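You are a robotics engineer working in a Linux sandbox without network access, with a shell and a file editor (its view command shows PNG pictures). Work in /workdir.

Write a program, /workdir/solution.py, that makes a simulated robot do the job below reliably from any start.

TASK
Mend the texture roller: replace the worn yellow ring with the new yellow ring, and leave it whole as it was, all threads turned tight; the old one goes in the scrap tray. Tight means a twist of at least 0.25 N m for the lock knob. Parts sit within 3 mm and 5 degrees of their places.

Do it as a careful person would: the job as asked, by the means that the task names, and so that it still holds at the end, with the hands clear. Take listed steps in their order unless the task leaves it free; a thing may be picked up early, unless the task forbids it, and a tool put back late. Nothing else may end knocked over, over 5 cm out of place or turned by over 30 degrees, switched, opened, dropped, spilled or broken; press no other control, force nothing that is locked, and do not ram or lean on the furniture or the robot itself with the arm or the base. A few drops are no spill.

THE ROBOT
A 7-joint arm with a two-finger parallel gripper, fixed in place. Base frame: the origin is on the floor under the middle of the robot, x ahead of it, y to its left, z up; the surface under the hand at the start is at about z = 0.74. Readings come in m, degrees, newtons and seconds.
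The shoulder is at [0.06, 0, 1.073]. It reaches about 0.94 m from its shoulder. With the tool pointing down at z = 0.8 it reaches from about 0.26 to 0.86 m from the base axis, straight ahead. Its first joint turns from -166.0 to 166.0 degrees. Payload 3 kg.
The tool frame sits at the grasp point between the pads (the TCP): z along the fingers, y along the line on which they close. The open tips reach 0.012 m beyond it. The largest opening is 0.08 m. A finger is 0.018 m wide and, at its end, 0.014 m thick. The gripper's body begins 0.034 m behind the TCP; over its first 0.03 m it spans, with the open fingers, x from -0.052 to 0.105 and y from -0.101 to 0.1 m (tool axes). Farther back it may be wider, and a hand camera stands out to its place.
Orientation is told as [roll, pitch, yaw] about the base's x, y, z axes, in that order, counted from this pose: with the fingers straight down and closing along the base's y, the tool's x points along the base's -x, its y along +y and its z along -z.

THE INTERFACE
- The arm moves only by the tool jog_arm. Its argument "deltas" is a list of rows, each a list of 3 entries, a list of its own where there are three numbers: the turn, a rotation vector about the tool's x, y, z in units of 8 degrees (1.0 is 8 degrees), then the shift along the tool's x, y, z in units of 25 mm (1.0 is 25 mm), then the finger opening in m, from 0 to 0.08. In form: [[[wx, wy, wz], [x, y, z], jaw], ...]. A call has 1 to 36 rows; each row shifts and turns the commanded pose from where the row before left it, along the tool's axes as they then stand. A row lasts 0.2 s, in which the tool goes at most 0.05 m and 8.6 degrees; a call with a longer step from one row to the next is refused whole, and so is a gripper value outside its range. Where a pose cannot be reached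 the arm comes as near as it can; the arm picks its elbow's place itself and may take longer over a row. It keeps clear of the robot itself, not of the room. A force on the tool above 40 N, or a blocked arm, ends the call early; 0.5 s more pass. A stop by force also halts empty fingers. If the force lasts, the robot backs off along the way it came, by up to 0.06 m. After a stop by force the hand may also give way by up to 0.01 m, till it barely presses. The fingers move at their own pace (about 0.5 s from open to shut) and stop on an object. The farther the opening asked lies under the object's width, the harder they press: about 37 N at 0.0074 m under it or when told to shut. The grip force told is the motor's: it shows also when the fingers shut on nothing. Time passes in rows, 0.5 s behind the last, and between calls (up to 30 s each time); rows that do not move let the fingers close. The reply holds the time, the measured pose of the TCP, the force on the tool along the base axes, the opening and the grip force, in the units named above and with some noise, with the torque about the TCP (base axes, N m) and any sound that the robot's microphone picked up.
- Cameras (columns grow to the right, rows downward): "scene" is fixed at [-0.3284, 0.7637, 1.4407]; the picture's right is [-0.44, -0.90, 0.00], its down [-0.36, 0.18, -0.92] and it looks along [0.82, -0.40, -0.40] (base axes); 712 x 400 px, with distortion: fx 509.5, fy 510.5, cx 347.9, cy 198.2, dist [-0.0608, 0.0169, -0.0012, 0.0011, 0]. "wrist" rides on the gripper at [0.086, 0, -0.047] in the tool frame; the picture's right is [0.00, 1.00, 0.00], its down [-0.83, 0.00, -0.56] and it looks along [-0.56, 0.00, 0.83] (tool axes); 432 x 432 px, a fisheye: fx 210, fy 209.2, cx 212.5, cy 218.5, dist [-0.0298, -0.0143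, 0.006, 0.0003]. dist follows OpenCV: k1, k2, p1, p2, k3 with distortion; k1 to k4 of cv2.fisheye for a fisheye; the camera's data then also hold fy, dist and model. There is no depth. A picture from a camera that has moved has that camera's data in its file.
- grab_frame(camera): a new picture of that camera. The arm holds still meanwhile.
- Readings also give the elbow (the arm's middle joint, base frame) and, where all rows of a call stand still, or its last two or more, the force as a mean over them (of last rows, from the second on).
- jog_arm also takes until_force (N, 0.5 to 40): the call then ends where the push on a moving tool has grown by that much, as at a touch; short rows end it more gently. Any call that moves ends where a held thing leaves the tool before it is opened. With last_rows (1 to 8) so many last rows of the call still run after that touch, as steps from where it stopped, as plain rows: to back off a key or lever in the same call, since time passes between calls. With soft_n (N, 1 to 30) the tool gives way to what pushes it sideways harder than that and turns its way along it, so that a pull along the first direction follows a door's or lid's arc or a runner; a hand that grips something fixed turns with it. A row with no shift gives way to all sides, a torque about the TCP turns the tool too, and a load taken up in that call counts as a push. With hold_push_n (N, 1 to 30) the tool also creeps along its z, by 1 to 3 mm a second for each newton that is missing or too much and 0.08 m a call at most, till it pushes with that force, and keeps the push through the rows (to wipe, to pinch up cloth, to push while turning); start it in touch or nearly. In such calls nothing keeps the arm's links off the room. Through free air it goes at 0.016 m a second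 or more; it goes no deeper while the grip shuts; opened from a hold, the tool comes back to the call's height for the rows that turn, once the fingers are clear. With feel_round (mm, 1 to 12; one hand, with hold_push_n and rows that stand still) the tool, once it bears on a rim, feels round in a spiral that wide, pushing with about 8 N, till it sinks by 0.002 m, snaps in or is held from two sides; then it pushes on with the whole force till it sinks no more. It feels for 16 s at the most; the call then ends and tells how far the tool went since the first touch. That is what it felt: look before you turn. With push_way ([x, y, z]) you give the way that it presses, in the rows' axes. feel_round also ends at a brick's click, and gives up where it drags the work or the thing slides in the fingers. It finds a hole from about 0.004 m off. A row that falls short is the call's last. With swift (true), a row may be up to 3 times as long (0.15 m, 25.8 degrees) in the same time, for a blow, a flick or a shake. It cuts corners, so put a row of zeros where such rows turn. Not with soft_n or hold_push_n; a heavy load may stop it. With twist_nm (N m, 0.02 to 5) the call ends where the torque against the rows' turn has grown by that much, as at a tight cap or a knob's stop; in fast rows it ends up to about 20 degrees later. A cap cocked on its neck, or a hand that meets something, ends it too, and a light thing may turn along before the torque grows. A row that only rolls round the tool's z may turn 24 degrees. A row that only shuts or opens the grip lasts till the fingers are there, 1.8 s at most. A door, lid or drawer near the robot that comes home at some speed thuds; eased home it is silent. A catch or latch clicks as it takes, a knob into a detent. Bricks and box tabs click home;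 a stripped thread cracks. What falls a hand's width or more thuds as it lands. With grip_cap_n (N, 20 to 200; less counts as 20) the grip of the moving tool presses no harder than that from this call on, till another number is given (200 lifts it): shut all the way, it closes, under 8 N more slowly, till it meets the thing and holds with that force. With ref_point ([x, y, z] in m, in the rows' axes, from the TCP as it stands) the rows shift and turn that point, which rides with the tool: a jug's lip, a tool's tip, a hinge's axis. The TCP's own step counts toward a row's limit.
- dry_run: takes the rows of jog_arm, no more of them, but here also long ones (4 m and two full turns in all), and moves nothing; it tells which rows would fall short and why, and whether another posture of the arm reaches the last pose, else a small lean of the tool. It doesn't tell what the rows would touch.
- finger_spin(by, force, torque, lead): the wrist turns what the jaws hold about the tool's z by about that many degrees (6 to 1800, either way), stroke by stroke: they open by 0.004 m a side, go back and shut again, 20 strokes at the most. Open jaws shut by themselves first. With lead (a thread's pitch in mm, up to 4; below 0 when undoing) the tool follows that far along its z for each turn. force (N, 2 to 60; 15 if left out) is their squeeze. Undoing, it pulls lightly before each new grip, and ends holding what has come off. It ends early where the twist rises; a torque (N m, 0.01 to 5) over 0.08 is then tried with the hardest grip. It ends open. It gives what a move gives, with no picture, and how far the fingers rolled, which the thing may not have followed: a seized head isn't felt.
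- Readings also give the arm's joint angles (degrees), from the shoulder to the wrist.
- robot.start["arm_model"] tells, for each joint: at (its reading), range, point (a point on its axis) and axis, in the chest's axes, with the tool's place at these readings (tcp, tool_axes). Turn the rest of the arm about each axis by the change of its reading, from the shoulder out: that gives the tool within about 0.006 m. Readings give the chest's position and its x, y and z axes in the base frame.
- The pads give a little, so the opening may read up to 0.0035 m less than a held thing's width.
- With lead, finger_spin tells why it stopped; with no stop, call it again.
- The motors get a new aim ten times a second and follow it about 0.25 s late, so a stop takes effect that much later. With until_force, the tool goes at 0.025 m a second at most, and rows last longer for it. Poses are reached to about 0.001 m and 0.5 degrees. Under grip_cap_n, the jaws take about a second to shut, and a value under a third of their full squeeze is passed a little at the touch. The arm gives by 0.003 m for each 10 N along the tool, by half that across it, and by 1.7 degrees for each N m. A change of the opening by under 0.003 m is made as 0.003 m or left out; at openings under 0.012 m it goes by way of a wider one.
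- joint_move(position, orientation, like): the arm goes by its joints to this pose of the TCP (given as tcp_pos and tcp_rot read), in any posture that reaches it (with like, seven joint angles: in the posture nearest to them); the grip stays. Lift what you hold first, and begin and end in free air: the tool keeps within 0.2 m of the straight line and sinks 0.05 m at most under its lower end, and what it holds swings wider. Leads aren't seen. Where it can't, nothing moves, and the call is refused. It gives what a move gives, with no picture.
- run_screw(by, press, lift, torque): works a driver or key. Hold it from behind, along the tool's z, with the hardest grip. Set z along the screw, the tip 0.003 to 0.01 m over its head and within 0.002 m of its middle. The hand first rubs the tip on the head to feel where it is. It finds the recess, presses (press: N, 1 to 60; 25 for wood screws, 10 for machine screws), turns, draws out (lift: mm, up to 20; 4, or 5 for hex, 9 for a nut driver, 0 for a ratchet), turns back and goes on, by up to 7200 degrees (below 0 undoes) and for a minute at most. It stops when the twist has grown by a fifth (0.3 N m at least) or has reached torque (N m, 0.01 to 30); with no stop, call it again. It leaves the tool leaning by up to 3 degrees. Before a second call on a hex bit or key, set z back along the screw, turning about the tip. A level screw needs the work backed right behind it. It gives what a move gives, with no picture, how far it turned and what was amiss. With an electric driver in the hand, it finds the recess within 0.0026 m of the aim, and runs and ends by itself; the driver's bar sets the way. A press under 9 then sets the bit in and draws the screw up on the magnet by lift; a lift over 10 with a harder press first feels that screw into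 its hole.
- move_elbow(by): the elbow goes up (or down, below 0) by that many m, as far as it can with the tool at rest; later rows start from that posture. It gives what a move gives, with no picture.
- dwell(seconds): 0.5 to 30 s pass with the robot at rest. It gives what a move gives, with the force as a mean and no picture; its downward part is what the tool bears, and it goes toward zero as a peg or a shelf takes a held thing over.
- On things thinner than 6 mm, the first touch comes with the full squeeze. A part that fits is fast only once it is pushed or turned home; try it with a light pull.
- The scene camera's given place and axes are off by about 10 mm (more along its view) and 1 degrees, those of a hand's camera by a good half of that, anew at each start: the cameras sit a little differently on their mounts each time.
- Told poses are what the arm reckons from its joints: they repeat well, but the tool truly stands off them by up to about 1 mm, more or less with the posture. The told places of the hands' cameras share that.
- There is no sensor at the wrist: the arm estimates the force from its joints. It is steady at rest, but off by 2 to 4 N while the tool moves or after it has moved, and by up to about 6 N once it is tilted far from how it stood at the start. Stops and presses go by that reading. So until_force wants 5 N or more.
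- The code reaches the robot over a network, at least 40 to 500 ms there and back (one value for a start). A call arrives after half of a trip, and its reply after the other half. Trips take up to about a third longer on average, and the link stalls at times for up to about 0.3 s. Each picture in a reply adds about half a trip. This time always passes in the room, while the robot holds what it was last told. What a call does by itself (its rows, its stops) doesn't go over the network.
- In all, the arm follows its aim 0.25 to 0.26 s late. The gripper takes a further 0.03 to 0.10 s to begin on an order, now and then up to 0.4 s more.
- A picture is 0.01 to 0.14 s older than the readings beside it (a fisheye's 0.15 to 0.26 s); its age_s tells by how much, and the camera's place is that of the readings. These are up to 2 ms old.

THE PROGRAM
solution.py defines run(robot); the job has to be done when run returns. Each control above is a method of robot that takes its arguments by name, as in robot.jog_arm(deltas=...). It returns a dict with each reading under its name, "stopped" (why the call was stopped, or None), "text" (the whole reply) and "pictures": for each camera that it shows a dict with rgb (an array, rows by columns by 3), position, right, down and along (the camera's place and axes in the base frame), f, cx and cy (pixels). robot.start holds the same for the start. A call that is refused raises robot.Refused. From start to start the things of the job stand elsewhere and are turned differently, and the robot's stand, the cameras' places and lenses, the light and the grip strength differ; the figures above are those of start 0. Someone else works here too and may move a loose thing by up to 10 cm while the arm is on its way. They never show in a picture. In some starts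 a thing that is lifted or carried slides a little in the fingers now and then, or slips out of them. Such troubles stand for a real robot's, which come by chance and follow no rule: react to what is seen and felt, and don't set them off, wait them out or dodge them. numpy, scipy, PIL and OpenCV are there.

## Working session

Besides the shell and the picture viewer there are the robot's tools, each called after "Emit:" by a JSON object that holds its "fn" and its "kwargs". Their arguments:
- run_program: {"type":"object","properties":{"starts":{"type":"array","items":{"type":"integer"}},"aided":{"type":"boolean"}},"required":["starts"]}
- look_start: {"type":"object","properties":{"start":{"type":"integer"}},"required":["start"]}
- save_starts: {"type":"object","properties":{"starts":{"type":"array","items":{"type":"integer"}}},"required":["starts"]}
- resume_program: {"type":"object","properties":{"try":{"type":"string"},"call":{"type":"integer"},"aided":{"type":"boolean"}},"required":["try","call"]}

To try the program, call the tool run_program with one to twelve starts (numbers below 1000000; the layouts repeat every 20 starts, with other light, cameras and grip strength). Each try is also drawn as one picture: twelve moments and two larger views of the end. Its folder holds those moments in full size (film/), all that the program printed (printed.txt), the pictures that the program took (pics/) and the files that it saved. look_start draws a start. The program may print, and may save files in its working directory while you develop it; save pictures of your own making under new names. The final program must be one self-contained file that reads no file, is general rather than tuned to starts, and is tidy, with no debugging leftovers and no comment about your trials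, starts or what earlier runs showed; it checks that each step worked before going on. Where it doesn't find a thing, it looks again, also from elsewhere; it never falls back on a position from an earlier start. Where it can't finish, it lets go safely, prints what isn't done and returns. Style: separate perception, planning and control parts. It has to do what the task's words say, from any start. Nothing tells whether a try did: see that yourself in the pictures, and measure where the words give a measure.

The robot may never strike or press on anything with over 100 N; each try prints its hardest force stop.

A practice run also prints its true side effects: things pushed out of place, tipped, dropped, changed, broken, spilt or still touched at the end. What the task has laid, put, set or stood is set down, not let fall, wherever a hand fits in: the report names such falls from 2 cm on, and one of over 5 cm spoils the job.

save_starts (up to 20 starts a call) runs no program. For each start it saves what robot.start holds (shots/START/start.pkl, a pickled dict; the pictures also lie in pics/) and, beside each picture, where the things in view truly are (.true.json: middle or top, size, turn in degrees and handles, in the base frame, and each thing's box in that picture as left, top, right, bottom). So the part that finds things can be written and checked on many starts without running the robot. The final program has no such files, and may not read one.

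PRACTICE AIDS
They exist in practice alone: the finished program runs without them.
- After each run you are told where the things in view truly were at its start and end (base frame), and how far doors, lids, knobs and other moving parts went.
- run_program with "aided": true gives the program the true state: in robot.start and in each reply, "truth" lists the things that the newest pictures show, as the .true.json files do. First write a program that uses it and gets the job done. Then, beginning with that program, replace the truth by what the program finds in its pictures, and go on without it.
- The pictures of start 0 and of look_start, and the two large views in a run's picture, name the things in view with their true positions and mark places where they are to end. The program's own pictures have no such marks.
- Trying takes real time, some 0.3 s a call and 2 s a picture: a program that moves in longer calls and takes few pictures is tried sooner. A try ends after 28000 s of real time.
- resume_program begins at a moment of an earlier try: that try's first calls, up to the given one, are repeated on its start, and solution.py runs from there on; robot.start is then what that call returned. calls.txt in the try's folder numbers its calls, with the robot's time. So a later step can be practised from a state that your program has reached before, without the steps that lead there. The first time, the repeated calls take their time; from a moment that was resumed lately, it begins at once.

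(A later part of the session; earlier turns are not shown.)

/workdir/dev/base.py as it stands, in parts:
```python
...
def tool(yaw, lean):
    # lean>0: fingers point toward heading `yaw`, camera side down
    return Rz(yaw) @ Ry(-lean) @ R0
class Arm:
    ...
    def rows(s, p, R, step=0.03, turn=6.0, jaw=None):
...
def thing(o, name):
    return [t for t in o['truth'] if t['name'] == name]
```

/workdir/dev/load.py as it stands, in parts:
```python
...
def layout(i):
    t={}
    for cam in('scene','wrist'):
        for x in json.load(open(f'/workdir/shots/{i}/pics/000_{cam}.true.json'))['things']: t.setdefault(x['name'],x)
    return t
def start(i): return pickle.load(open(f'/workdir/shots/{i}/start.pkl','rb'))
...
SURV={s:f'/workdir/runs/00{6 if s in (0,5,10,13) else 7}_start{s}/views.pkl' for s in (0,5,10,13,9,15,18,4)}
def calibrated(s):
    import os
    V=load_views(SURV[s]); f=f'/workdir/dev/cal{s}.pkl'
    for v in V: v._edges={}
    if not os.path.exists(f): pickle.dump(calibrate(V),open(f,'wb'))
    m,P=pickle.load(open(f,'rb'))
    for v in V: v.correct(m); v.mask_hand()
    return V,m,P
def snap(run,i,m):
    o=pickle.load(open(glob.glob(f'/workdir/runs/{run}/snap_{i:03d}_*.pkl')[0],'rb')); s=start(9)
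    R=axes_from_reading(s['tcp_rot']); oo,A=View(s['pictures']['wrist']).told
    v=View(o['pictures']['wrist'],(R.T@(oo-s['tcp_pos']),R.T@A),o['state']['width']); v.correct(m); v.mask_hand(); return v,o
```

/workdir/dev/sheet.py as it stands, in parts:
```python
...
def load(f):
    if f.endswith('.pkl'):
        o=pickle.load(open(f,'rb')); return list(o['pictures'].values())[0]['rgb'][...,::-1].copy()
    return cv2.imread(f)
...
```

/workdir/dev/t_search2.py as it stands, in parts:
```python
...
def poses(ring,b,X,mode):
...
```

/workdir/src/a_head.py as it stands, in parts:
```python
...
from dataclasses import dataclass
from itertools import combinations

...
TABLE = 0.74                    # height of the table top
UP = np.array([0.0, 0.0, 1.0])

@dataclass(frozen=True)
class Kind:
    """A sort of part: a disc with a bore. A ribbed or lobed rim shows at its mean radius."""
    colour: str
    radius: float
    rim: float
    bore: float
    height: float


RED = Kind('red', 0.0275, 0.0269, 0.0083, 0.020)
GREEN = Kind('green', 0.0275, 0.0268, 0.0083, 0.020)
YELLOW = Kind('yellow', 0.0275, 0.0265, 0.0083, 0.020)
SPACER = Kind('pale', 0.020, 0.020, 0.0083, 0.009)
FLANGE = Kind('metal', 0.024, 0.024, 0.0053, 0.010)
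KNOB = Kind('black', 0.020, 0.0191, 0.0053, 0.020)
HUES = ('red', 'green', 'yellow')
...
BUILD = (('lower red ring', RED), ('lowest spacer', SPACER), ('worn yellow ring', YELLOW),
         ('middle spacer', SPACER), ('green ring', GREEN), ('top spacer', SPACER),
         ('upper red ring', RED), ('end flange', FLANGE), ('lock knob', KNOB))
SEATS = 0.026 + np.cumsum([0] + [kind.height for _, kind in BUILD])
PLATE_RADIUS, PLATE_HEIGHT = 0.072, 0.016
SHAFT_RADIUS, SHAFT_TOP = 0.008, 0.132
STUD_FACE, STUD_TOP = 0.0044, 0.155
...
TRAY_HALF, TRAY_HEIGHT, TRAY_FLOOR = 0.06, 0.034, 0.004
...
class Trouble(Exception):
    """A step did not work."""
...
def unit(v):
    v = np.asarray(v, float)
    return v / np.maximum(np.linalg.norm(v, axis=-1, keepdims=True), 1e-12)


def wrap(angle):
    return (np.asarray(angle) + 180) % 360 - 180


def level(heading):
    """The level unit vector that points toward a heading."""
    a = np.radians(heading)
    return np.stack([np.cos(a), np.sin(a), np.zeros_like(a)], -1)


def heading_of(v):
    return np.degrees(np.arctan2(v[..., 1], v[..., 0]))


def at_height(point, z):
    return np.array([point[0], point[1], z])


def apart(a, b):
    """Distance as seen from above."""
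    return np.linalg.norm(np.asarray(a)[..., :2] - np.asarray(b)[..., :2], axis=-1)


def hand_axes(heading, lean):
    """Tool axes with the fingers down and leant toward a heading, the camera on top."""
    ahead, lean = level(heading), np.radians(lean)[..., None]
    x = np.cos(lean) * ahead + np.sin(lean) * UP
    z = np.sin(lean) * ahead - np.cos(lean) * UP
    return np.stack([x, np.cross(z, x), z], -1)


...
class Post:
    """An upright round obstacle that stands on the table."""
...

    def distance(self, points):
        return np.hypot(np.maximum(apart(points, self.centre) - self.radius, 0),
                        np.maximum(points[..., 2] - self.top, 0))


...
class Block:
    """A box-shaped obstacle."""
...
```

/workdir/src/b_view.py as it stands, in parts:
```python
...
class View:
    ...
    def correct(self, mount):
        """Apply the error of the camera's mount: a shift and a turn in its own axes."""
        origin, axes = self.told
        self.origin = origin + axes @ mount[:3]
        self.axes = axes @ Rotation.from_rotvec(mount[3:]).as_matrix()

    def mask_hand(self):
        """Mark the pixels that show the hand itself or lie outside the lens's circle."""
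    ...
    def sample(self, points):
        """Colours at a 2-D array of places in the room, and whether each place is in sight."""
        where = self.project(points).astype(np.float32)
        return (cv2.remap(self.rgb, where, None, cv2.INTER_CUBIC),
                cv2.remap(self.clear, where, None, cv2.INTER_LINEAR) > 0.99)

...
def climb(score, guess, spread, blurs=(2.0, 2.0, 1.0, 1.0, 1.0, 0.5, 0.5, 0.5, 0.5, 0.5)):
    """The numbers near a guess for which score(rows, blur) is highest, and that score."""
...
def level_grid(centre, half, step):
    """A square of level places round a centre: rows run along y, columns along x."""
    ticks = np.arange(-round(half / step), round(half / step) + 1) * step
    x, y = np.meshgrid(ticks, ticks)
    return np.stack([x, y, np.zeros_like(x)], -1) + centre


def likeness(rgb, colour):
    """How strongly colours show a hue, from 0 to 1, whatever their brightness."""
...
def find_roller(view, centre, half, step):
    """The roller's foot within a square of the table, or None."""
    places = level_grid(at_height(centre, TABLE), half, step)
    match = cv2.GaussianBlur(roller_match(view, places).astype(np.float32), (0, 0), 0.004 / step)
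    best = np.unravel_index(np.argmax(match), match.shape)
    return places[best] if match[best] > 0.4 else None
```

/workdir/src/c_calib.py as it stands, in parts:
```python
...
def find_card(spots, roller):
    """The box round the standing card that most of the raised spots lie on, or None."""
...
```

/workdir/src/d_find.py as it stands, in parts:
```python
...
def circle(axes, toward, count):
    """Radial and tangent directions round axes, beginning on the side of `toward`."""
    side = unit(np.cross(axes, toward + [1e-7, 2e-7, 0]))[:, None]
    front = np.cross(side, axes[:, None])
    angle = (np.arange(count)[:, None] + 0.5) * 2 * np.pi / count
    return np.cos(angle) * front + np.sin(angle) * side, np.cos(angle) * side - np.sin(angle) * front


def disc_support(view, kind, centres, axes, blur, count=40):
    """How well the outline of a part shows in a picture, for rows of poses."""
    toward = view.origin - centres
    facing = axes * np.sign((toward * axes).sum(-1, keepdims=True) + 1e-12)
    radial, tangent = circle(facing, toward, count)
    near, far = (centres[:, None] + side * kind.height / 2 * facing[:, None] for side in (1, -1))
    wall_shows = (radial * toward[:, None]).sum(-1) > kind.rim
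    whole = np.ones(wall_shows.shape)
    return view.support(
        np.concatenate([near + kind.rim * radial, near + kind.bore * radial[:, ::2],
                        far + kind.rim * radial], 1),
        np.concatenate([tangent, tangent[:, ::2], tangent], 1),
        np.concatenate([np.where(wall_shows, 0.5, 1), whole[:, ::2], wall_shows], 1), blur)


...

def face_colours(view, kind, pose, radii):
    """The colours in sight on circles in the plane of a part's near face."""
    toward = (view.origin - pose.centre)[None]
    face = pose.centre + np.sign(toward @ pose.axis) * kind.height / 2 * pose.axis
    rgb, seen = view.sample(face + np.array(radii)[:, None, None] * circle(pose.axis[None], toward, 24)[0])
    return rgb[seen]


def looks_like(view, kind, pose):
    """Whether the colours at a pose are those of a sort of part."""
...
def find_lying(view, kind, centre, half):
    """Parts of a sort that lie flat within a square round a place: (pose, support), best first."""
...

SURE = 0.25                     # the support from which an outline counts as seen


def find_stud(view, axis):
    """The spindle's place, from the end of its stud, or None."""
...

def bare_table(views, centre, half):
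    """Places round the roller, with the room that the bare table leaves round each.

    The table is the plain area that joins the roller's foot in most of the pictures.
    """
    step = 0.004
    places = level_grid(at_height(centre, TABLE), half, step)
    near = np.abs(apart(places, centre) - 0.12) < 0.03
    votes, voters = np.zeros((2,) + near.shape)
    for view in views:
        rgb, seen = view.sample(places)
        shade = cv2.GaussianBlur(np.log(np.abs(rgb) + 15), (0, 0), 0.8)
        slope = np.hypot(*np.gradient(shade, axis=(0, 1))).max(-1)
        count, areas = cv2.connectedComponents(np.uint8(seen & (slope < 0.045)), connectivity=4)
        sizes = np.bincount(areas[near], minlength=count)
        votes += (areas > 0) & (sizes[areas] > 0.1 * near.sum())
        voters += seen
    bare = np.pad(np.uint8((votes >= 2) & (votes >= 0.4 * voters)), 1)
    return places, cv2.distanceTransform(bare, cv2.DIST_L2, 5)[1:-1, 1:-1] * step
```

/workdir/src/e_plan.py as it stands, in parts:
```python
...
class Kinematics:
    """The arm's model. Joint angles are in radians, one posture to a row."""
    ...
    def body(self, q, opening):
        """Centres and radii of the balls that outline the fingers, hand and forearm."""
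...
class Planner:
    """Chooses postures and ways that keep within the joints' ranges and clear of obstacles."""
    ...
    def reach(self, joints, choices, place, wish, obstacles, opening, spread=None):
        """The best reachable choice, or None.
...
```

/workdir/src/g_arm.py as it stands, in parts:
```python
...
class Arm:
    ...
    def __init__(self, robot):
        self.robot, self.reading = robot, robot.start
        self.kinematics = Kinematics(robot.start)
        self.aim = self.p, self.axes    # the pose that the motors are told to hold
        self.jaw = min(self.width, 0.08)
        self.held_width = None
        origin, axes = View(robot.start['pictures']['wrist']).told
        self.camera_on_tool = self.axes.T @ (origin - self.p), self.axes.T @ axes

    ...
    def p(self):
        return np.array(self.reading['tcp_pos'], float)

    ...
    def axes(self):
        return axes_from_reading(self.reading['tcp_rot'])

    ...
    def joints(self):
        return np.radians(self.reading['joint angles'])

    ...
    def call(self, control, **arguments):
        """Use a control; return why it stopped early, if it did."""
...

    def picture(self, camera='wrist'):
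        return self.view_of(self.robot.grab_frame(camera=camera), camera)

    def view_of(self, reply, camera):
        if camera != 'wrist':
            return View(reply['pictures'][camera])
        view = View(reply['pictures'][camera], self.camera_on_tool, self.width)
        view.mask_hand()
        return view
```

View /workdir/view/z.png

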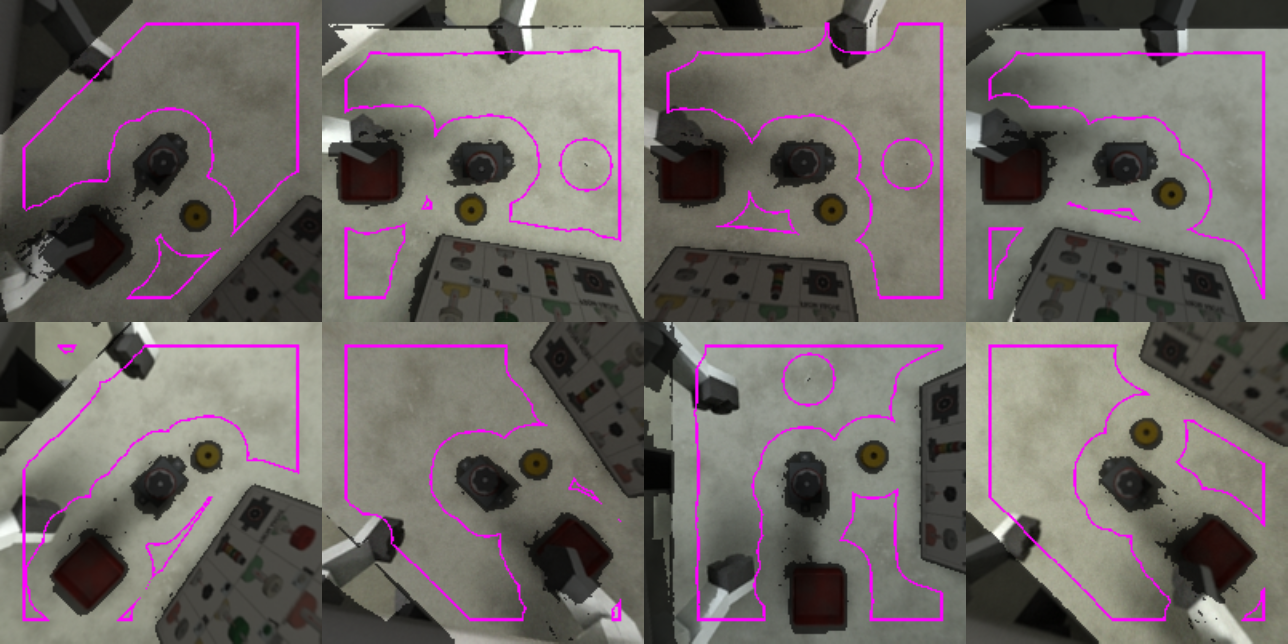

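```bash
cd /workdir && python3 - <<'E'
s=open('src/a_head.py').read()
s=s.replace("""    height: float


RED =""","""    height: float
    lobes: int = 0


RED =""").replace("KNOB = Kind('black', 0.020, 0.0191, 0.0053, 0.020)","KNOB = Kind('black', 0.020, 0.0191, 0.0053, 0.020, lobes=7)")
s=s.replace("PLATE_RADIUS, PLATE_HEIGHT = 0.072, 0.016","PLATE_HALF, LUGS_HALF, PLATE_HEIGHT = (0.05, 0.04), (0.071, 0.013), 0.016")
s=s.replace('''    def distance(self, points):
        outside = np.abs''','''    @classmethod
    def standing(cls, foot, heading, half, height):
        """A box that stands on a place, its first side along a heading."""
        return cls(foot + height / 2 * UP, np.stack([level(heading), level(heading + 90), UP], 1),
                   np.array([*half, height / 2]))

    def distance(self, points):
        outside = np.abs''')
open('src/a_head.py','w').write(s)
s=open('src/d_find.py').read()
a=s.index("def disc_support("); b=s.index("def face_colours(")
s=s[:a]+'''def disc_support(view, kind, centres, axes, blur, count=48, lobe=None):
    """How well the outline of a part shows in a picture, for rows of poses.

    lobe gives for each pose the direction of one of the rim's lobes.
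    """
    toward = view.origin - centres
    facing = axes * np.sign((toward * axes).sum(-1, keepdims=True) + 1e-12)
    radial, tangent = circle(facing, toward, count)
    rim, along = kind.rim * radial, tangent
    if lobe is not None:
        angle = kind.lobes * np.arctan2(-tangent @ lobe[..., None], radial @ lobe[..., None])
        rim = rim + 0.0014 * np.cos(angle) * radial
        along = tangent - 0.0014 * kind.lobes / kind.rim * np.sin(angle) * radial
    near, far = (centres[:, None] + side * kind.height / 2 * facing[:, None] for side in (1, -1))
    wall_shows = (radial * toward[:, None]).sum(-1) > kind.rim
    return view.support(
        np.concatenate([near + rim, near + kind.bore * radial[:, ::2], far + rim], 1),
        np.concatenate([along, tangent[:, ::2], along], 1),
        np.concatenate([np.where(wall_shows, 0.5, 1), np.ones((len(centres), count // 2)),
                        wall_shows], 1), blur)


def fit_disc(views, kind, pose, shift, rise=0.0, tilt=0.0):
    """The pose near a given one that suits the pictures best, and its support."""
    sideways = circle(pose.axis[None], np.ones((1, 3)), 4)[0][0, :2]

    def axes_of(rows):
        return unit(pose.axis + rows[..., 3:5] @ sideways)

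    def score(rows, blur):
        lobe = np.c_[np.cos(rows[:, 5]), np.sin(rows[:, 5])] @ sideways if kind.lobes else None
        return np.mean([disc_support(view, kind, rows[:, :3], axes_of(rows), blur, lobe=lobe)
                        for view in views], 0)

    turns = np.arange(3) * 2 * np.pi / 3 / kind.lobes if kind.lobes else [0]
    best, support = max((climb(score, np.r_[pose.centre, 0, 0, turn],
                               [shift, shift, rise, tilt, tilt, 0.1 * (kind.lobes > 0)])
                         for turn in turns), key=lambda fit: fit[1])
    return Pose(best[:3], axes_of(best)), support


'''+s[b:]
s=s.replace('''SURE = 0.25                     # the support from which an outline counts as seen


''','').replace('''
@dataclass
class Pose:''','''
SURE = 0.3                      # the support from which an outline counts as seen


@dataclass
class Pose:''')
a=s.index("@dataclass\nclass Tray:"); b=s.index("def bare_table(")
s=s[:a]+'''def fit_rectangle(views, centre, half, shift):
    """The middle, heading and support of a level rectangle that shows near a place."""
    spans = np.linspace(-0.8, 0.8, 14)
    flat = np.array([(side * half[0], s * half[1]) for side in (-1, 1) for s in spans]
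                    + [(s * half[0], side * half[1]) for side in (-1, 1) for s in spans])
    runs = np.repeat([90, 0], len(flat) // 2)

    def score(rows, blur):
        turn = rows[:, 3:]
        rim = rows[:, None, :3] + flat[:, :1] * level(turn) + flat[:, 1:] * level(turn + 90)
        return np.mean([view.support(rim, level(turn + runs), np.ones(len(flat)), blur)
                        for view in views], 0)

    best, support = max((climb(score, np.r_[centre, turn], [shift, shift, 0, 8])
                         for turn in range(0, 90 if half[0] == half[1] else 180, 30)),
                        key=lambda fit: fit[1])
    return best[:3], best[3], support


def find_plate(views, axis):
    """The boxes round the roller's base plate and its lugs; a round one if it is not seen."""
    _, heading, support = fit_rectangle(views, axis + PLATE_HEIGHT * UP, PLATE_HALF, 0.0005)
    if support < 0.2:
        return [Post(axis, LUGS_HALF[0], TABLE + PLATE_HEIGHT)]
    return [Block.standing(axis, heading, half, PLATE_HEIGHT) for half in (PLATE_HALF, LUGS_HALF)]


@dataclass
class Tray:
    centre: np.ndarray
    heading: float

    def walls(self):
        return [Block.standing(self.centre + (TRAY_HALF - 0.002) * level(turn), turn,
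                               (0.003, TRAY_HALF), TRAY_HEIGHT)
                for turn in self.heading + np.arange(0, 360, 90)]

    def holds(self, pose):
        inside = np.abs((pose.centre - self.centre) @ level(self.heading + np.array([0, 90])).T)
        return inside.max() < TRAY_HALF - 0.02 and pose.centre[2] < TABLE + TRAY_HEIGHT


def find_tray(views, centre, half):
    """The red tray within a square round a place, or None."""
    step = 0.004
    places = level_grid(at_height(centre, TABLE + TRAY_HEIGHT / 2), half + TRAY_HALF, step)
    samples = [view.sample(places) for view in views]
    red = sum(likeness(rgb, 'red') * seen for rgb, seen in samples) / np.maximum(
        sum(seen for _, seen in samples), 1)
    cover = cv2.blur(np.float32(red), (int(1.9 * TRAY_HALF / step) | 1,) * 2)
    index = np.unravel_index(np.argmax(cover), cover.shape)
    if cover[index] < 0.45:
        return None
    middle, heading, support = fit_rectangle(views, at_height(places[index], TABLE + TRAY_HEIGHT),
                                             (TRAY_HALF, TRAY_HALF), 0.005)
    return Tray(at_height(middle, TABLE), heading) if support > 0.2 else None


'''+s[b:]
s=s.replace("""    bare = np.pad(np.uint8((votes >= 2) & (votes >= 0.4 * voters)), 1)
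""","""    _, marks, sizes, _ = cv2.connectedComponentsWithStats(np.uint8((votes < 2) | (votes < 0.4 * voters)))
    bare = np.pad(np.uint8((marks == 0) | (sizes[marks, cv2.CC_STAT_AREA] < 8)), 1)
""")
open('src/d_find.py','w').write(s)
E
cat > dev/t8.py <<'E'
exec(open('/workdir/dev/load.py').read())
import time
for s in SURV:
    V,m,P=calibrated(s); t=layout(s); c=np.array(t['lock knob']['centre']); t0=time.time()
    c0=find_roller(V[1],c,0.1,0.002); k,q=fit_disc(V[2:6],KNOB,Pose(at_height(c0,0.893),UP),0.003,0.001)
    k2,q2=fit_disc([V[6]],KNOB,k,0.001); st=find_stud(V[6],k.centre)
    one=[fit_disc([v],KNOB,k,0.001) for v in V[2:6]]
    _,h,sp=fit_rectangle(V[1:],at_height(k.centre,TABLE+PLATE_HEIGHT),PLATE_HALF,0.0005)
    print(s,'knob',((k.centre-c)*1e3).round(1),'%.2f'%q,'lean',((k2.centre-c)[:2]*1e3).round(1),'%.2f'%q2,'stud',((st-c)[:2]*1e3).round(1),'single',[(round(1e3*float(apart(p.centre,k.centre)),1),round(q,2)) for p,q in one],'plate %.1f %.2f'%((h-t['lock knob']['yaw']+90)%180-90,sp),'%.1fs'%(time.time()-t0))
V,m,P=calibrated(9); c=np.array([0.5692,0.4278,0])
for i,kind,name in ((4,FLANGE,'end flange'),(12,RED,'red ring'),(20,SPACER,'white spacer'),(28,GREEN,'green ring'),(36,SPACER,'white spacer')):
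    v,o=snap('005_start9',i,m); T=max((x for x in o['truth'] if x['name']==name and 'centre' in x),key=lambda x:x['centre'][2]); g=Pose(np.array(T['centre']),UP)
    a,q=fit_disc([v],kind,g,0.002,0.002); b,q2=fit_disc([v],kind,a,0.001,0.001,0.06)
    print(name,((a.centre-g.centre)*1e3).round(1),'%.2f'%q,'tool y %.2f'%(1e3*((a.centre-v.tool[0])@v.tool[1])[1]),((b.centre-g.centre)*1e3).round(1),'%.2f tilt %.1f'%(q2,b.tilt),T['tilt'],looks_like(v,kind,a))
for i in (1,9,17,25,33,41):
    v,o=snap('005_start9',i,m); st=find_stud(v,c); print(st is not None and ((st-c)[:2]*1e3).round(2),end=' ')
E
python3 dev/t8.py
```

```text
0 knob [ 0.3 -0.8  0. ] 0.38 lean [-0.4  0.6] 0.43 stud [-0.3  0.4] single [(0.1, 0.39), (0.3, 0.46), (0.5, 0.4), (1.4, 0.45)] plate 1.1 0.22 7.1s
5 knob [-0.5  0.4  0.5] 0.38 lean [-0.7  0.6] 0.44 stud [-0.7  0.5] single [(0.5, 0.45), (0.8, 0.4), (0.4, 0.42), (0.5, 0.46)] plate -0.8 0.22 7.9s
10 knob [-1.2  0.4  0.7] 0.38 lean [-1.7  0.5] 0.48 stud [-1.8  0.3] single [(0.2, 0.45), (1.4, 0.48), (0.6, 0.44), (0.1, 0.45)] plate -0.5 0.24 6.8s
13 knob [-0.5  0.8  0.2] 0.38 lean [-1.4  0.6] 0.43 stud [-1.6  0.4] single [(0.5, 0.48), (0.7, 0.47), (0.6, 0.44), (1.3, 0.47)] plate 1.2 0.21 6.8s
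9 knob [-0.6 -0.7 -0. ] 0.43 lean [-0.4 -1.3] 0.46 stud [-0.5 -1.2] single [(0.6, 0.44), (0.3, 0.5), (0.2, 0.43), (0.6, 0.48)] plate -1.7 0.26 7.1s
15 knob [ 0.2  0.  -0.6] 0.41 lean [ 0.8 -0.6] 0.41 stud [ 0.5 -0.9] single [(0.3, 0.39), (0.4, 0.5), (0.1, 0.42), (0.8, 0.49)] plate -0.6 0.24 6.2s
18 knob [-0.2 -0.4  0.3] 0.43 lean [-0.5 -0.6] 0.43 stud [-0.5 -0.8] single [(0.2, 0.46), (0.2, 0.46), (0.2, 0.41), (0.2, 0.44)] plate -0.0 0.25 6.9s
4 knob [-0.2  0.8 -0.6] 0.42 lean [0.4 1.7] 0.41 stud [0.2 1.4] single [(0.5, 0.44), (0.1, 0.49), (0.4, 0.34), (0.3, 0.46)] plate -1.3 0.24 7.1s
end flange [-0.8 -1.5 -0.2] 0.68 tool y 0.01 [-0.7 -1.5  0.2] 0.69 tilt 1.0 0 True
red ring [-0.7 -1.9  1.4] 0.57 tool y 0.08 [-0.7 -1.9  1.4] 0.57 tilt 0.8 0 True
white spacer [-0.5 -1.9  0.4] 0.64 tool y 0.06 [-0.5 -1.9  0.4] 0.64 tilt 0.8 0 True
green ring [-1.2 -1.3 -1.1] 0.56 tool y 0.01 [-0.3 -1.2  0.7] 0.55 tilt 2.5 0 True
white spacer [-1.  -1.5  0.6] 0.63 tool y 0.06 [-1.  -1.5  0.5] 0.64 tilt 1.3 0 True
[-0.11 -2.15] [-0.22 -1.39] [-0.32 -1.45] [-0.33 -1.94] [-0.08 -2.35] [-0.72 -1.09] 
```

```bash
cd /workdir && cat > dev/t9.py <<'E'
exec(open('/workdir/dev/load.py').read())
from dataclasses import replace
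ims=[]
for s in (9,5,10):
    V,m,P=calibrated(s); t=layout(s); c=np.array(t['lock knob']['centre']); yaw=t['lock knob']['yaw']
    k,q=fit_disc(V[2:6],KNOB,Pose(c,UP),0.001,0.001)
    print(s,[(r,round(fit_disc([V[2],V[4],V[6]],replace(KNOB,rim=r),k,0.0005)[1],2)) for r in (0.0183,0.0187,0.0191,0.0195)])
    spans = np.linspace(-0.8, 0.8, 14)
    def score(rows,blur):
        out=[]
        for hx,hy,z in rows:
            flat=np.array([(side*hx,u*hy) for side in(-1,1) for u in spans]+[(u*hx,side*hy) for side in(-1,1) for u in spans]); runs=np.repeat([90,0],28)
            out.append(at_height(k.centre,TABLE+z)+flat[:,:1]*level(yaw)+flat[:,1:]*level(yaw+90))
        return np.mean([v.support(np.array(out),level(yaw+runs),np.ones(56),blur) for v in V[1:]],0)
    print(climb(score,[0.05,0.04,0.014],[0.003,0.003,0.003]))
    for v in (V[2],V[3]):
        g=level_grid(np.zeros(3),0.09,0.0005); G=at_height(k.centre,TABLE+0.014)+g[...,:1]*level(yaw)+g[...,1:2]*level(yaw+90); im=np.uint8(np.clip(v.sample(G)[0][...,::-1]*1.2,0,255))
        for x in range(0,361,20): im[x,::4]=(255,0,255); im[::4,x]=(255,0,255)
        ims.append(im)
cv2.imwrite('view/z.png',np.hstack(ims[:4]))
E
python3 dev/t9.py
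```

```text
9 [(0.0183, 0.32), (0.0187, 0.38), (0.0191, 0.41), (0.0195, 0.41)]
(array([0.0483, 0.0388, 0.0136]), 0.3182769514063402)
5 [(0.0183, 0.31), (0.0187, 0.38), (0.0191, 0.41), (0.0195, 0.39)]
(array([0.0488, 0.0389, 0.0123]), 0.25739888759370977)
10 [(0.0183, 0.3), (0.0187, 0.39), (0.0191, 0.44), (0.0195, 0.44)]
(array([0.0485, 0.0387, 0.0127]), 0.27871016755854694)
```

View /workdir/view/z.png

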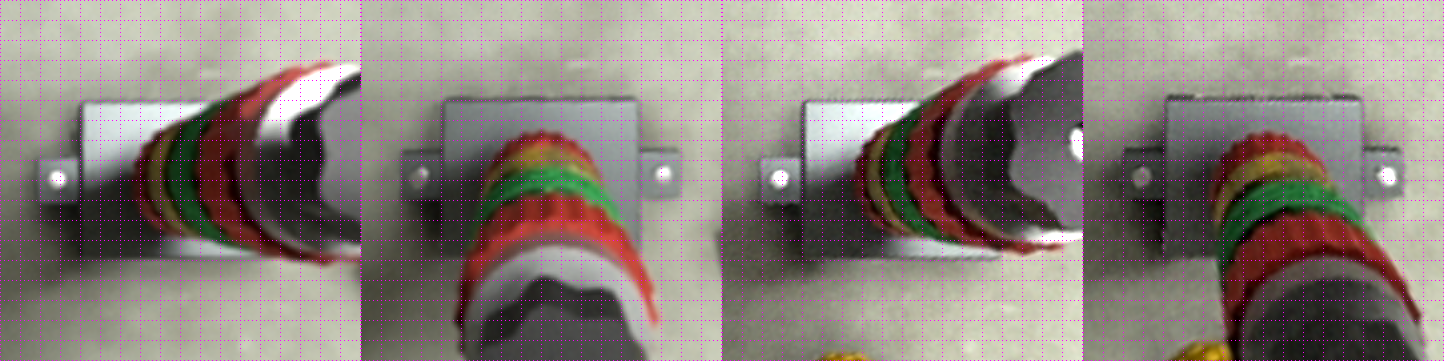

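```bash
cd /workdir && python3 - <<'E'
s=open('src/a_head.py').read()
s=s.replace("0.020, 0.0191,","0.020, 0.0193,").replace("(0.05, 0.04), (0.071, 0.013), 0.016","(0.0485, 0.0388), (0.07, 0.012), 0.013")
open('src/a_head.py','w').write(s)
s=open('src/d_find.py').read()
s=s.replace("""    if support < 0.2:
        return [Post(axis, LUGS_HALF[0], TABLE + PLATE_HEIGHT)]
    return [Block.standing(axis, heading, half, PLATE_HEIGHT) for half in (PLATE_HALF, LUGS_HALF)]""","""    if support < 0.17:
        return [Post(axis, LUGS_HALF[0], TABLE + PLATE_HEIGHT)]
    return [Block.standing(axis, heading, np.add(half, 0.0015), PLATE_HEIGHT)
            for half in (PLATE_HALF, LUGS_HALF)]""")
s+='''
@dataclass(eq=False)
class Part:
    name: str
    kind: Kind
    pose: Pose = None


class Bench:
    """What is known of the table and the things on it, kept up from the pictures."""

    def __init__(self, views, spots, roller):
        knob, support = fit_disc([v for v in views if v.tool[1][2, 2] < -0.99 and apart(v.tool[0], roller) < 0.05],
                                 KNOB, Pose(at_height(roller, TABLE + SEATS[-1] - 0.01), UP), 0.003, 0.001)
        if support < 0.25:
            raise Trouble('the lock knob is not to be seen on the roller')
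        self.axis = at_height(knob.centre, TABLE)
        card = find_card(spots, self.axis)
        self.fixed = find_plate(views, self.axis) + ([] if card is None else [card])
        self.places, self.room = bare_table(views, self.axis, 0.4)
        self.tray = find_tray(views, self.axis, 0.5)
        self.stack = [Part(name, kind) for name, kind in BUILD]
        self.new = Part('new yellow ring', YELLOW)
        self.loose = [self.new]
        for view in views[::-1]:
            if self.new.pose is None:
                self.find_flat(view, self.new, self.axis, 0.5)

    def seat(self, kind, index=None):
        """The pose of a part that sits on the spindle at a place in the stack (default: next)."""
        index = len(self.stack) if index is None else index
        return Pose(self.axis + (SEATS[index] + kind.height / 2) * UP, UP)

    def obstacles(self, but=None):
        things = self.fixed + [Post(self.axis, SHAFT_RADIUS, TABLE + STUD_TOP)]
        for radius in {part.kind.radius for part in self.stack}:
            count = max(i + 1 for i, part in enumerate(self.stack) if part.kind.radius == radius)
            if but is not self.stack[count - 1]:
                things.append(Post(self.axis, radius, TABLE + SEATS[count]))
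        things += [Post(part.pose.centre, part.kind.radius, 2 * part.pose.centre[2] - TABLE)
                   for part in self.loose if part.pose is not None and part is not but]
        return things + ([] if self.tray is None else self.tray.walls())

    def in_sight(self, view, point, but=None):
        """Whether a picture shows a place from well above, with nothing known in the way."""
        toward = view.origin - point
        ray = point + np.linspace(0.03, np.linalg.norm(toward), 40)[:, None] * unit(toward)
        return bool(view.sample(point[None, None])[1].all() and unit(toward)[2] > 0.45
                    and all(thing.distance(ray).min() > 0.002 for thing in self.obstacles(but)))

    def is_unclaimed(self, pose, part):
        """Whether a pose is clear of the roller and of all other known parts."""
        return apart(pose.centre, self.axis) > 0.04 and all(
            np.linalg.norm(pose.centre - other.pose.centre) > 0.015
            for other in self.loose if other is not part and other.pose is not None)

    def find_flat(self, view, part, centre, half):
        """Search a square of the table for a part that lies flat; return whether it is there."""
        for pose, _ in find_lying(view, part.kind, at_height(centre, TABLE + part.kind.height / 2), half):
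            if self.is_unclaimed(pose, part) and self.in_sight(view, pose.centre, part):
                part.pose = pose
                return True
        return False

    def confirm(self, view, part):
        """Whether a picture shows a loose part where it is thought to be; if so, measure it anew."""
        pose, support = fit_disc([view], part.kind, part.pose, 0.002)
        if support < SURE or not looks_like(view, part.kind, pose):
            return False
        if unit(view.origin - pose.centre)[2] > 0.7:
            part.pose = pose
        return True

    def refresh(self, view, but=None):
        """Follow the loose things that somebody has moved."""
        for part in self.loose:
            if (part is not but and part.pose is not None
                    and self.in_sight(view, part.pose.centre, part) and not self.confirm(view, part)):
                self.find_flat(view, part, part.pose.centre, 0.13)

    def is_on_top(self, view, part, index):
        """Whether a picture from above shows a part at a place in the stack."""
        pose, support = fit_disc([view], part.kind, self.seat(part.kind, index), 0.001, 0.001)
        return (support > 0.25 and looks_like(view, part.kind, pose)
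                and np.linalg.norm(pose.centre - self.seat(part.kind, index).centre) < 0.005)

'''
open('src/d_find.py','w').write(s)
s=open('src/g_arm.py').read()
s=s.replace('''    def picture(self, camera='wrist'):
        return self.view_of''','''    def picture(self, camera='wrist'):
        self.call('dwell', seconds=0.5)
        return self.view_of''').replace("""        view.mask_hand()
""","""        view.correct(self.camera_error)
        view.mask_hand()
""").replace("""        self.held_width = None
        origin""","""        self.held_width = None
        self.camera_error = np.zeros(6)
        origin""")
open('src/g_arm.py','w').write(s)
E
cat > src/f_choose.py <<'E'

LEAN = 46.0                     # leant this far, the hand reaches past the spindle to any ring
LEAN_RANGE = -20.0, 50.0        # the leans at which the hand can come down to the table
HEADINGS = np.arange(-180.0, 180, 15)


@dataclass
class Hold:
    """A part in the hand: its middle and bore in the tool's axes."""
    part: Part
    offset: np.ndarray
    axis: np.ndarray

    @classmethod
    def of(cls, part, pose, p, axes):
        return cls(part, (pose.centre - p) @ axes, pose.axis @ axes)

    def pose(self, p, axes):
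        return Pose(p + axes @ self.offset, axes @ self.axis)

    @property
    def level_lean(self):
        """The hand's lean at which the part is level, within a quarter turn of the usual range."""
        return (np.degrees(np.arctan2(self.axis[0], -self.axis[2])) + 75) % 180 - 75


def opening_for(kind):
    return min(0.08, 2 * kind.radius + 0.024)


def grip_point(kind, pose, heading, lean):
    """Where the TCP goes to take a part across its middle, clear of what the part lies on."""
    sine, cosine = np.sin(np.radians(lean)), np.cos(np.radians(lean))
    tips = 0.012 * cosine + 0.009 * np.abs(sine)
    p = pose.centre - 0.004 * np.asarray(sine)[..., None] * level(heading)
    if pose.tilt < 8:
        p[..., 2] += tips - kind.height / 2 + (0.004 if kind.height > 0.015 else 0.0015)
    else:
        p[..., 2] = np.maximum(p[..., 2] + 0.003 * cosine, TABLE + tips + 0.002)
    return p


def combine(*options):
    """All rows that take one entry from each of the options."""
    return np.array([np.hstack(row) for row in product(*options)])


class Tactics:
    """Chooses where and how parts are taken and set down."""

    def __init__(self, planner, bench):
        self.planner, self.bench = planner, bench

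    def grip(self, joints, part, pose, leans, heading=None):
        """How to take a part with one of some leans, if possible toward a heading; or None."""
        headings = HEADINGS if heading is None else heading + HEADINGS
        return self.planner.reach(
            joints, combine(headings, leans),
            lambda rows: grip_point(part.kind, pose, rows[:, 0], rows[:, 1]),
            lambda rows: 0 if heading is None else 0.3 * (np.abs(wrap(rows[:, 0] - heading)) > 1),
            self.bench.obstacles(part), opening_for(part.kind),
            spread=[5, 3] if len(leans) > 1 else None)

    def free_spots(self, part):
        """Places on the bare table, apart from all other things, where a part may be laid."""
        bench = self.bench
        spots, room = bench.places[::6, ::6].reshape(-1, 3), bench.room[::6, ::6].ravel()
        good = (room > 0.05) & (np.abs(apart(spots, bench.axis) - 0.2) < 0.08)
        for other in bench.loose:
            if other is not part and other.pose is not None:
                good &= apart(spots, other.pose.centre) > (0.12 if other is bench.new else 0.095)
        return spots[good & (apart(spots, bench.tray.centre) > 0.16)]

    def spot(self, joints, part, lean, heading):
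        """A free place from which a part can be taken with a lean, and the heading for it."""
        spots = self.free_spots(part) + part.kind.height / 2 * UP
        if not len(spots):
            return None
        goal = self.planner.reach(
            joints, combine(heading + np.array([0, -40, 40, -90, 90]), [lean], spots),
            lambda rows: grip_point(part.kind, Pose(rows[:, 2:], UP), rows[:, 0], rows[:, 1]),
            lambda rows: 2 * apart(rows[:, 2:], self.bench.axis) + 0.5 * (np.abs(rows[:, 0] - heading) > 1),
            self.bench.obstacles(part), opening_for(part.kind))
        return goal and (spots[np.argmin(apart(spots, goal.p))], goal.heading)

    def carry(self, joints, hold, centre, lean, heading):
        """How to bring the held part's middle to a place with a lean, or None."""
        return self.planner.reach(
            joints, combine(heading + HEADINGS, [lean]),
            lambda rows: centre - hand_axes(rows[:, 0], rows[:, 1]) @ hold.offset,
            lambda rows: 0.5 * (np.abs(rows[:, 0] - heading) > 1),
            self.bench.obstacles(hold.part), opening_for(hold.part.kind))

    def pose(self, joints, p, heading, lean):
        """How to hold the hand at a place, about as asked, or None."""
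        return self.planner.reach(
            joints, combine(heading + HEADINGS, [lean]), lambda rows: np.tile(p, (len(rows), 1)),
            lambda rows: 0.03 * np.abs(rows[:, 0] - heading), self.bench.obstacles(), 0.08)

E
sed -i 's/from itertools import combinations/from itertools import combinations, product/' src/a_head.py
cat > dev/t10.py <<'E'
exec(open('/workdir/dev/load.py').read())
import time,os
def bench_of(s):
    f=f'/workdir/dev/bench{s}.pkl'
    V,m,P=calibrated(s); c=np.array(layout(s)['lock knob']['centre'])
    if not os.path.exists(f): pickle.dump(Bench(V[1:],P,c),open(f,'wb'))
    return pickle.load(open(f,'rb'))
if __name__=='__main__':
  for s in SURV:
    B=bench_of(s); st=start(s); K=Kinematics(st); T=Tactics(Planner(K),B); q=np.radians(st['joint angles']); b=heading_of(B.axis-K.shoulder); t0=time.time()
    q=T.pose(q,B.axis+0.23*UP,b-90,0).joints; H=None; out=[]
    while len(B.stack)>2:
        part=B.stack[-1]; lean=0 if part.kind is KNOB or part.kind==KNOB else LEAN
        g=T.grip(q,part,B.seat(part.kind,len(B.stack)-1),[lean],H)
        if lean: H=g.heading
        B.stack.pop(); sp,h=T.spot(g.hover_joints,part,lean,g.heading); hold=Hold.of(part,B.seat(part.kind),g.p,g.axes)
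        c=T.carry(g.hover_joints,hold,sp,lean,h); q=c.hover_joints; part.pose=Pose(sp,UP); B.loose.append(part)
        d=sp-B.axis; out.append('%d(%.1f) [%d,%d] %d(%.1f)'%(wrap(g.heading-b),g.cost,100*d@level(b),100*d@level(b+90),wrap(c.heading-b),c.cost))
    print(s,' | '.join(out),'%.1fs'%(time.time()-t0))
    B.loose.pop(); g=T.grip(q,B.new,B.new.pose,[LEAN],H); g2=T.grip(q,B.new,B.new.pose,[0,10,20,30,40,50])
    def gaps(g):
        c,r=K.body(g.joints[None],0.079); return [int(1e3*(o.distance(c)-r).min()) for o in B.obstacles(B.new)[:6]]
    for g in (g,g2): print('    new',g and ('h %d lean %d cost %.2f'%(wrap(g.heading-b),g.lean,g.cost),np.degrees(g.joints).round(),gaps(g)))
E
python3 dev/t10.py
```

```text
0 -91(2.0) [-3,-13] -91(0.1) | -76(1.2) [-15,3] -76(0.1) | -76(1.0) [-15,-12] -76(0.2) | -76(2.5) [2,-27] -76(0.1) | -76(1.6) [-24,8] -76(0.3) | -76(2.6) [-24,-9] -76(0.3) | -76(1.8) [-6,-24] -76(0.4) 9.1s
    new ('h 13 lean 46 cost 1.51', array([  19.,   82.,   10.,   50.,    2.,    3., -196.]), [28, 46, 133, 18, 27, 27])
    new ('h 5 lean 36 cost 0.40', array([  28.,   82.,   -8.,   45.,   13.,   17., -184.]), [38, 61, 127, 33, 32, 34])
5 -81(2.0) [-1,-12] -81(0.1) | -81(1.2) [-14,5] -81(0.1) | -81(1.0) [-15,-10] -81(0.1) | -81(2.5) [-6,-24] -81(0.1) | -81(1.6) [-24,9] -81(0.2) | -81(2.6) [-25,-6] -81(0.2) | -81(1.7) [6,-24] -81(0.4) 9.9s
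    new None
    new ('h 0 lean 11 cost 0.40', array([  82.,   74.,  -20.,   52.,   23.,   46., -183.]), [37, 51, 31, 30, 34, 41])
10 -86(2.0) [-2,-11] -86(0.1) | -71(1.2) [-13,4] -71(0.1) | -71(1.0) [-16,-8] -71(0.1) | -71(2.5) [-5,-25] -71(0.1) | -71(1.6) [-22,9] -71(0.2) | -71(2.6) [-25,-4] -71(0.4) | -71(1.7) [4,-27] -71(0.5) 9.1s
    new None
    new ('h 14 lean 37 cost 3.81', array([  52.,   89.,   37.,   42.,  -35.,   22., -194.]), [11, 32, 107, 2, 18, 24])
13 -84(2.0) [-2,-11] -84(0.1) | -69(1.3) [-13,4] -69(0.1) | -69(1.0) [-16,-9] -69(0.1) | -69(2.5) [-22,8] -69(0.1) | -69(1.7) [-5,-25] -69(0.1) | -69(2.5) [-26,-2] -69(0.3) | -69(1.7) [11,-22] -69(0.6) 9.2s
    new ('h 65 lean 46 cost 2.61', array([46., 80., 24., 47., 28., 54., 78.]), [14, 15, 103, 38, 21, 26])
    new ('h -5 lean 22 cost 0.82', array([  31.,   84.,   57.,   65.,  -82.,   43., -148.]), [25, 25, 95, 21, 33, 39])
9 -85(2.0) [-9,9] -85(0.1) | -70(1.3) [-15,-4] -70(0.1) | -70(1.0) [-10,-17] -70(0.1) | -70(2.5) [-20,8] -70(0.1) | -70(1.7) [-17,18] -70(0.1) | -70(2.5) [0,-27] -70(0.1) | -70(1.6) [-27,-4] -70(0.2) 6.5s
    new ('h 94 lean 46 cost 0.84', array([ 2., 80., 37., 50.,  3., 77., 62.]), [67, 45, 34, 89, 89, 97])
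    new ('h -75 lean 12 cost 0.30', array([ 12.,  58.,  26.,  83., -48.,  46., -84.]), [37, 34, 54, 35, 42, 47])
15 -94(2.0) [-3,-13] -94(0.1) | -79(1.2) [-14,3] -79(0.1) | -79(1.0) [-15,-11] -79(0.2) | -79(2.5) [-23,6] -79(0.2) | -79(1.7) [0,-27] -79(0.2) | -79(2.5) [-26,-7] -79(0.2) | -79(1.8) [-9,-23] -79(0.9) 9.0s
    new None
    new ('h 17 lean 34 cost 2.30', array([ -71.,   87.,   18.,   35.,  -12.,   25., -193.]), [15, 38, 115, 20, 25, 23])
18 -94(2.0) [0,-13] -94(0.1) | -94(1.3) [-10,8] -94(0.1) | -94(0.9) [13,4] -94(0.2) | -94(2.5) [-18,-2] -94(0.1) | -94(1.7) [-17,16] -94(0.1) | -94(2.5) [-17,-17] -94(0.2) | -94(1.7) [5,-26] -94(0.1) 8.9s
    new ('h 70 lean 46 cost 0.75', array([-11.,  66.,   2.,  66.,  55.,  59.,  60.]), [35, 45, 41, 73, 55, 61])
    new ('h -100 lean 18 cost 0.15', array([  5.,  67.,  -4.,  60., -17.,  58., -71.]), [41, 62, 34, 33, 43, 49])
4 -86(2.0) [0,-12] -86(0.1) | -86(1.3) [-14,5] -86(0.1) | -86(1.0) [12,10] -86(0.2) | -86(2.5) [-16,-9] -86(0.1) | -86(1.7) [-7,-24] -86(0.1) | -86(2.5) [-22,9] -86(0.2) | -86(1.7) [8,-24] -86(0.1) 11.9s
    new ('h 93 lean 46 cost 2.15', array([-86.,  69.,  19.,  62.,  28.,  68.,  58.]), [19, 17, 59, 37, 20, 25])
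    new ('h -128 lean 9 cost 0.16', array([-71.,  60.,  12.,  71., -21.,  57., -40.]), [43, 58, 77, 37, 34, 40])
```

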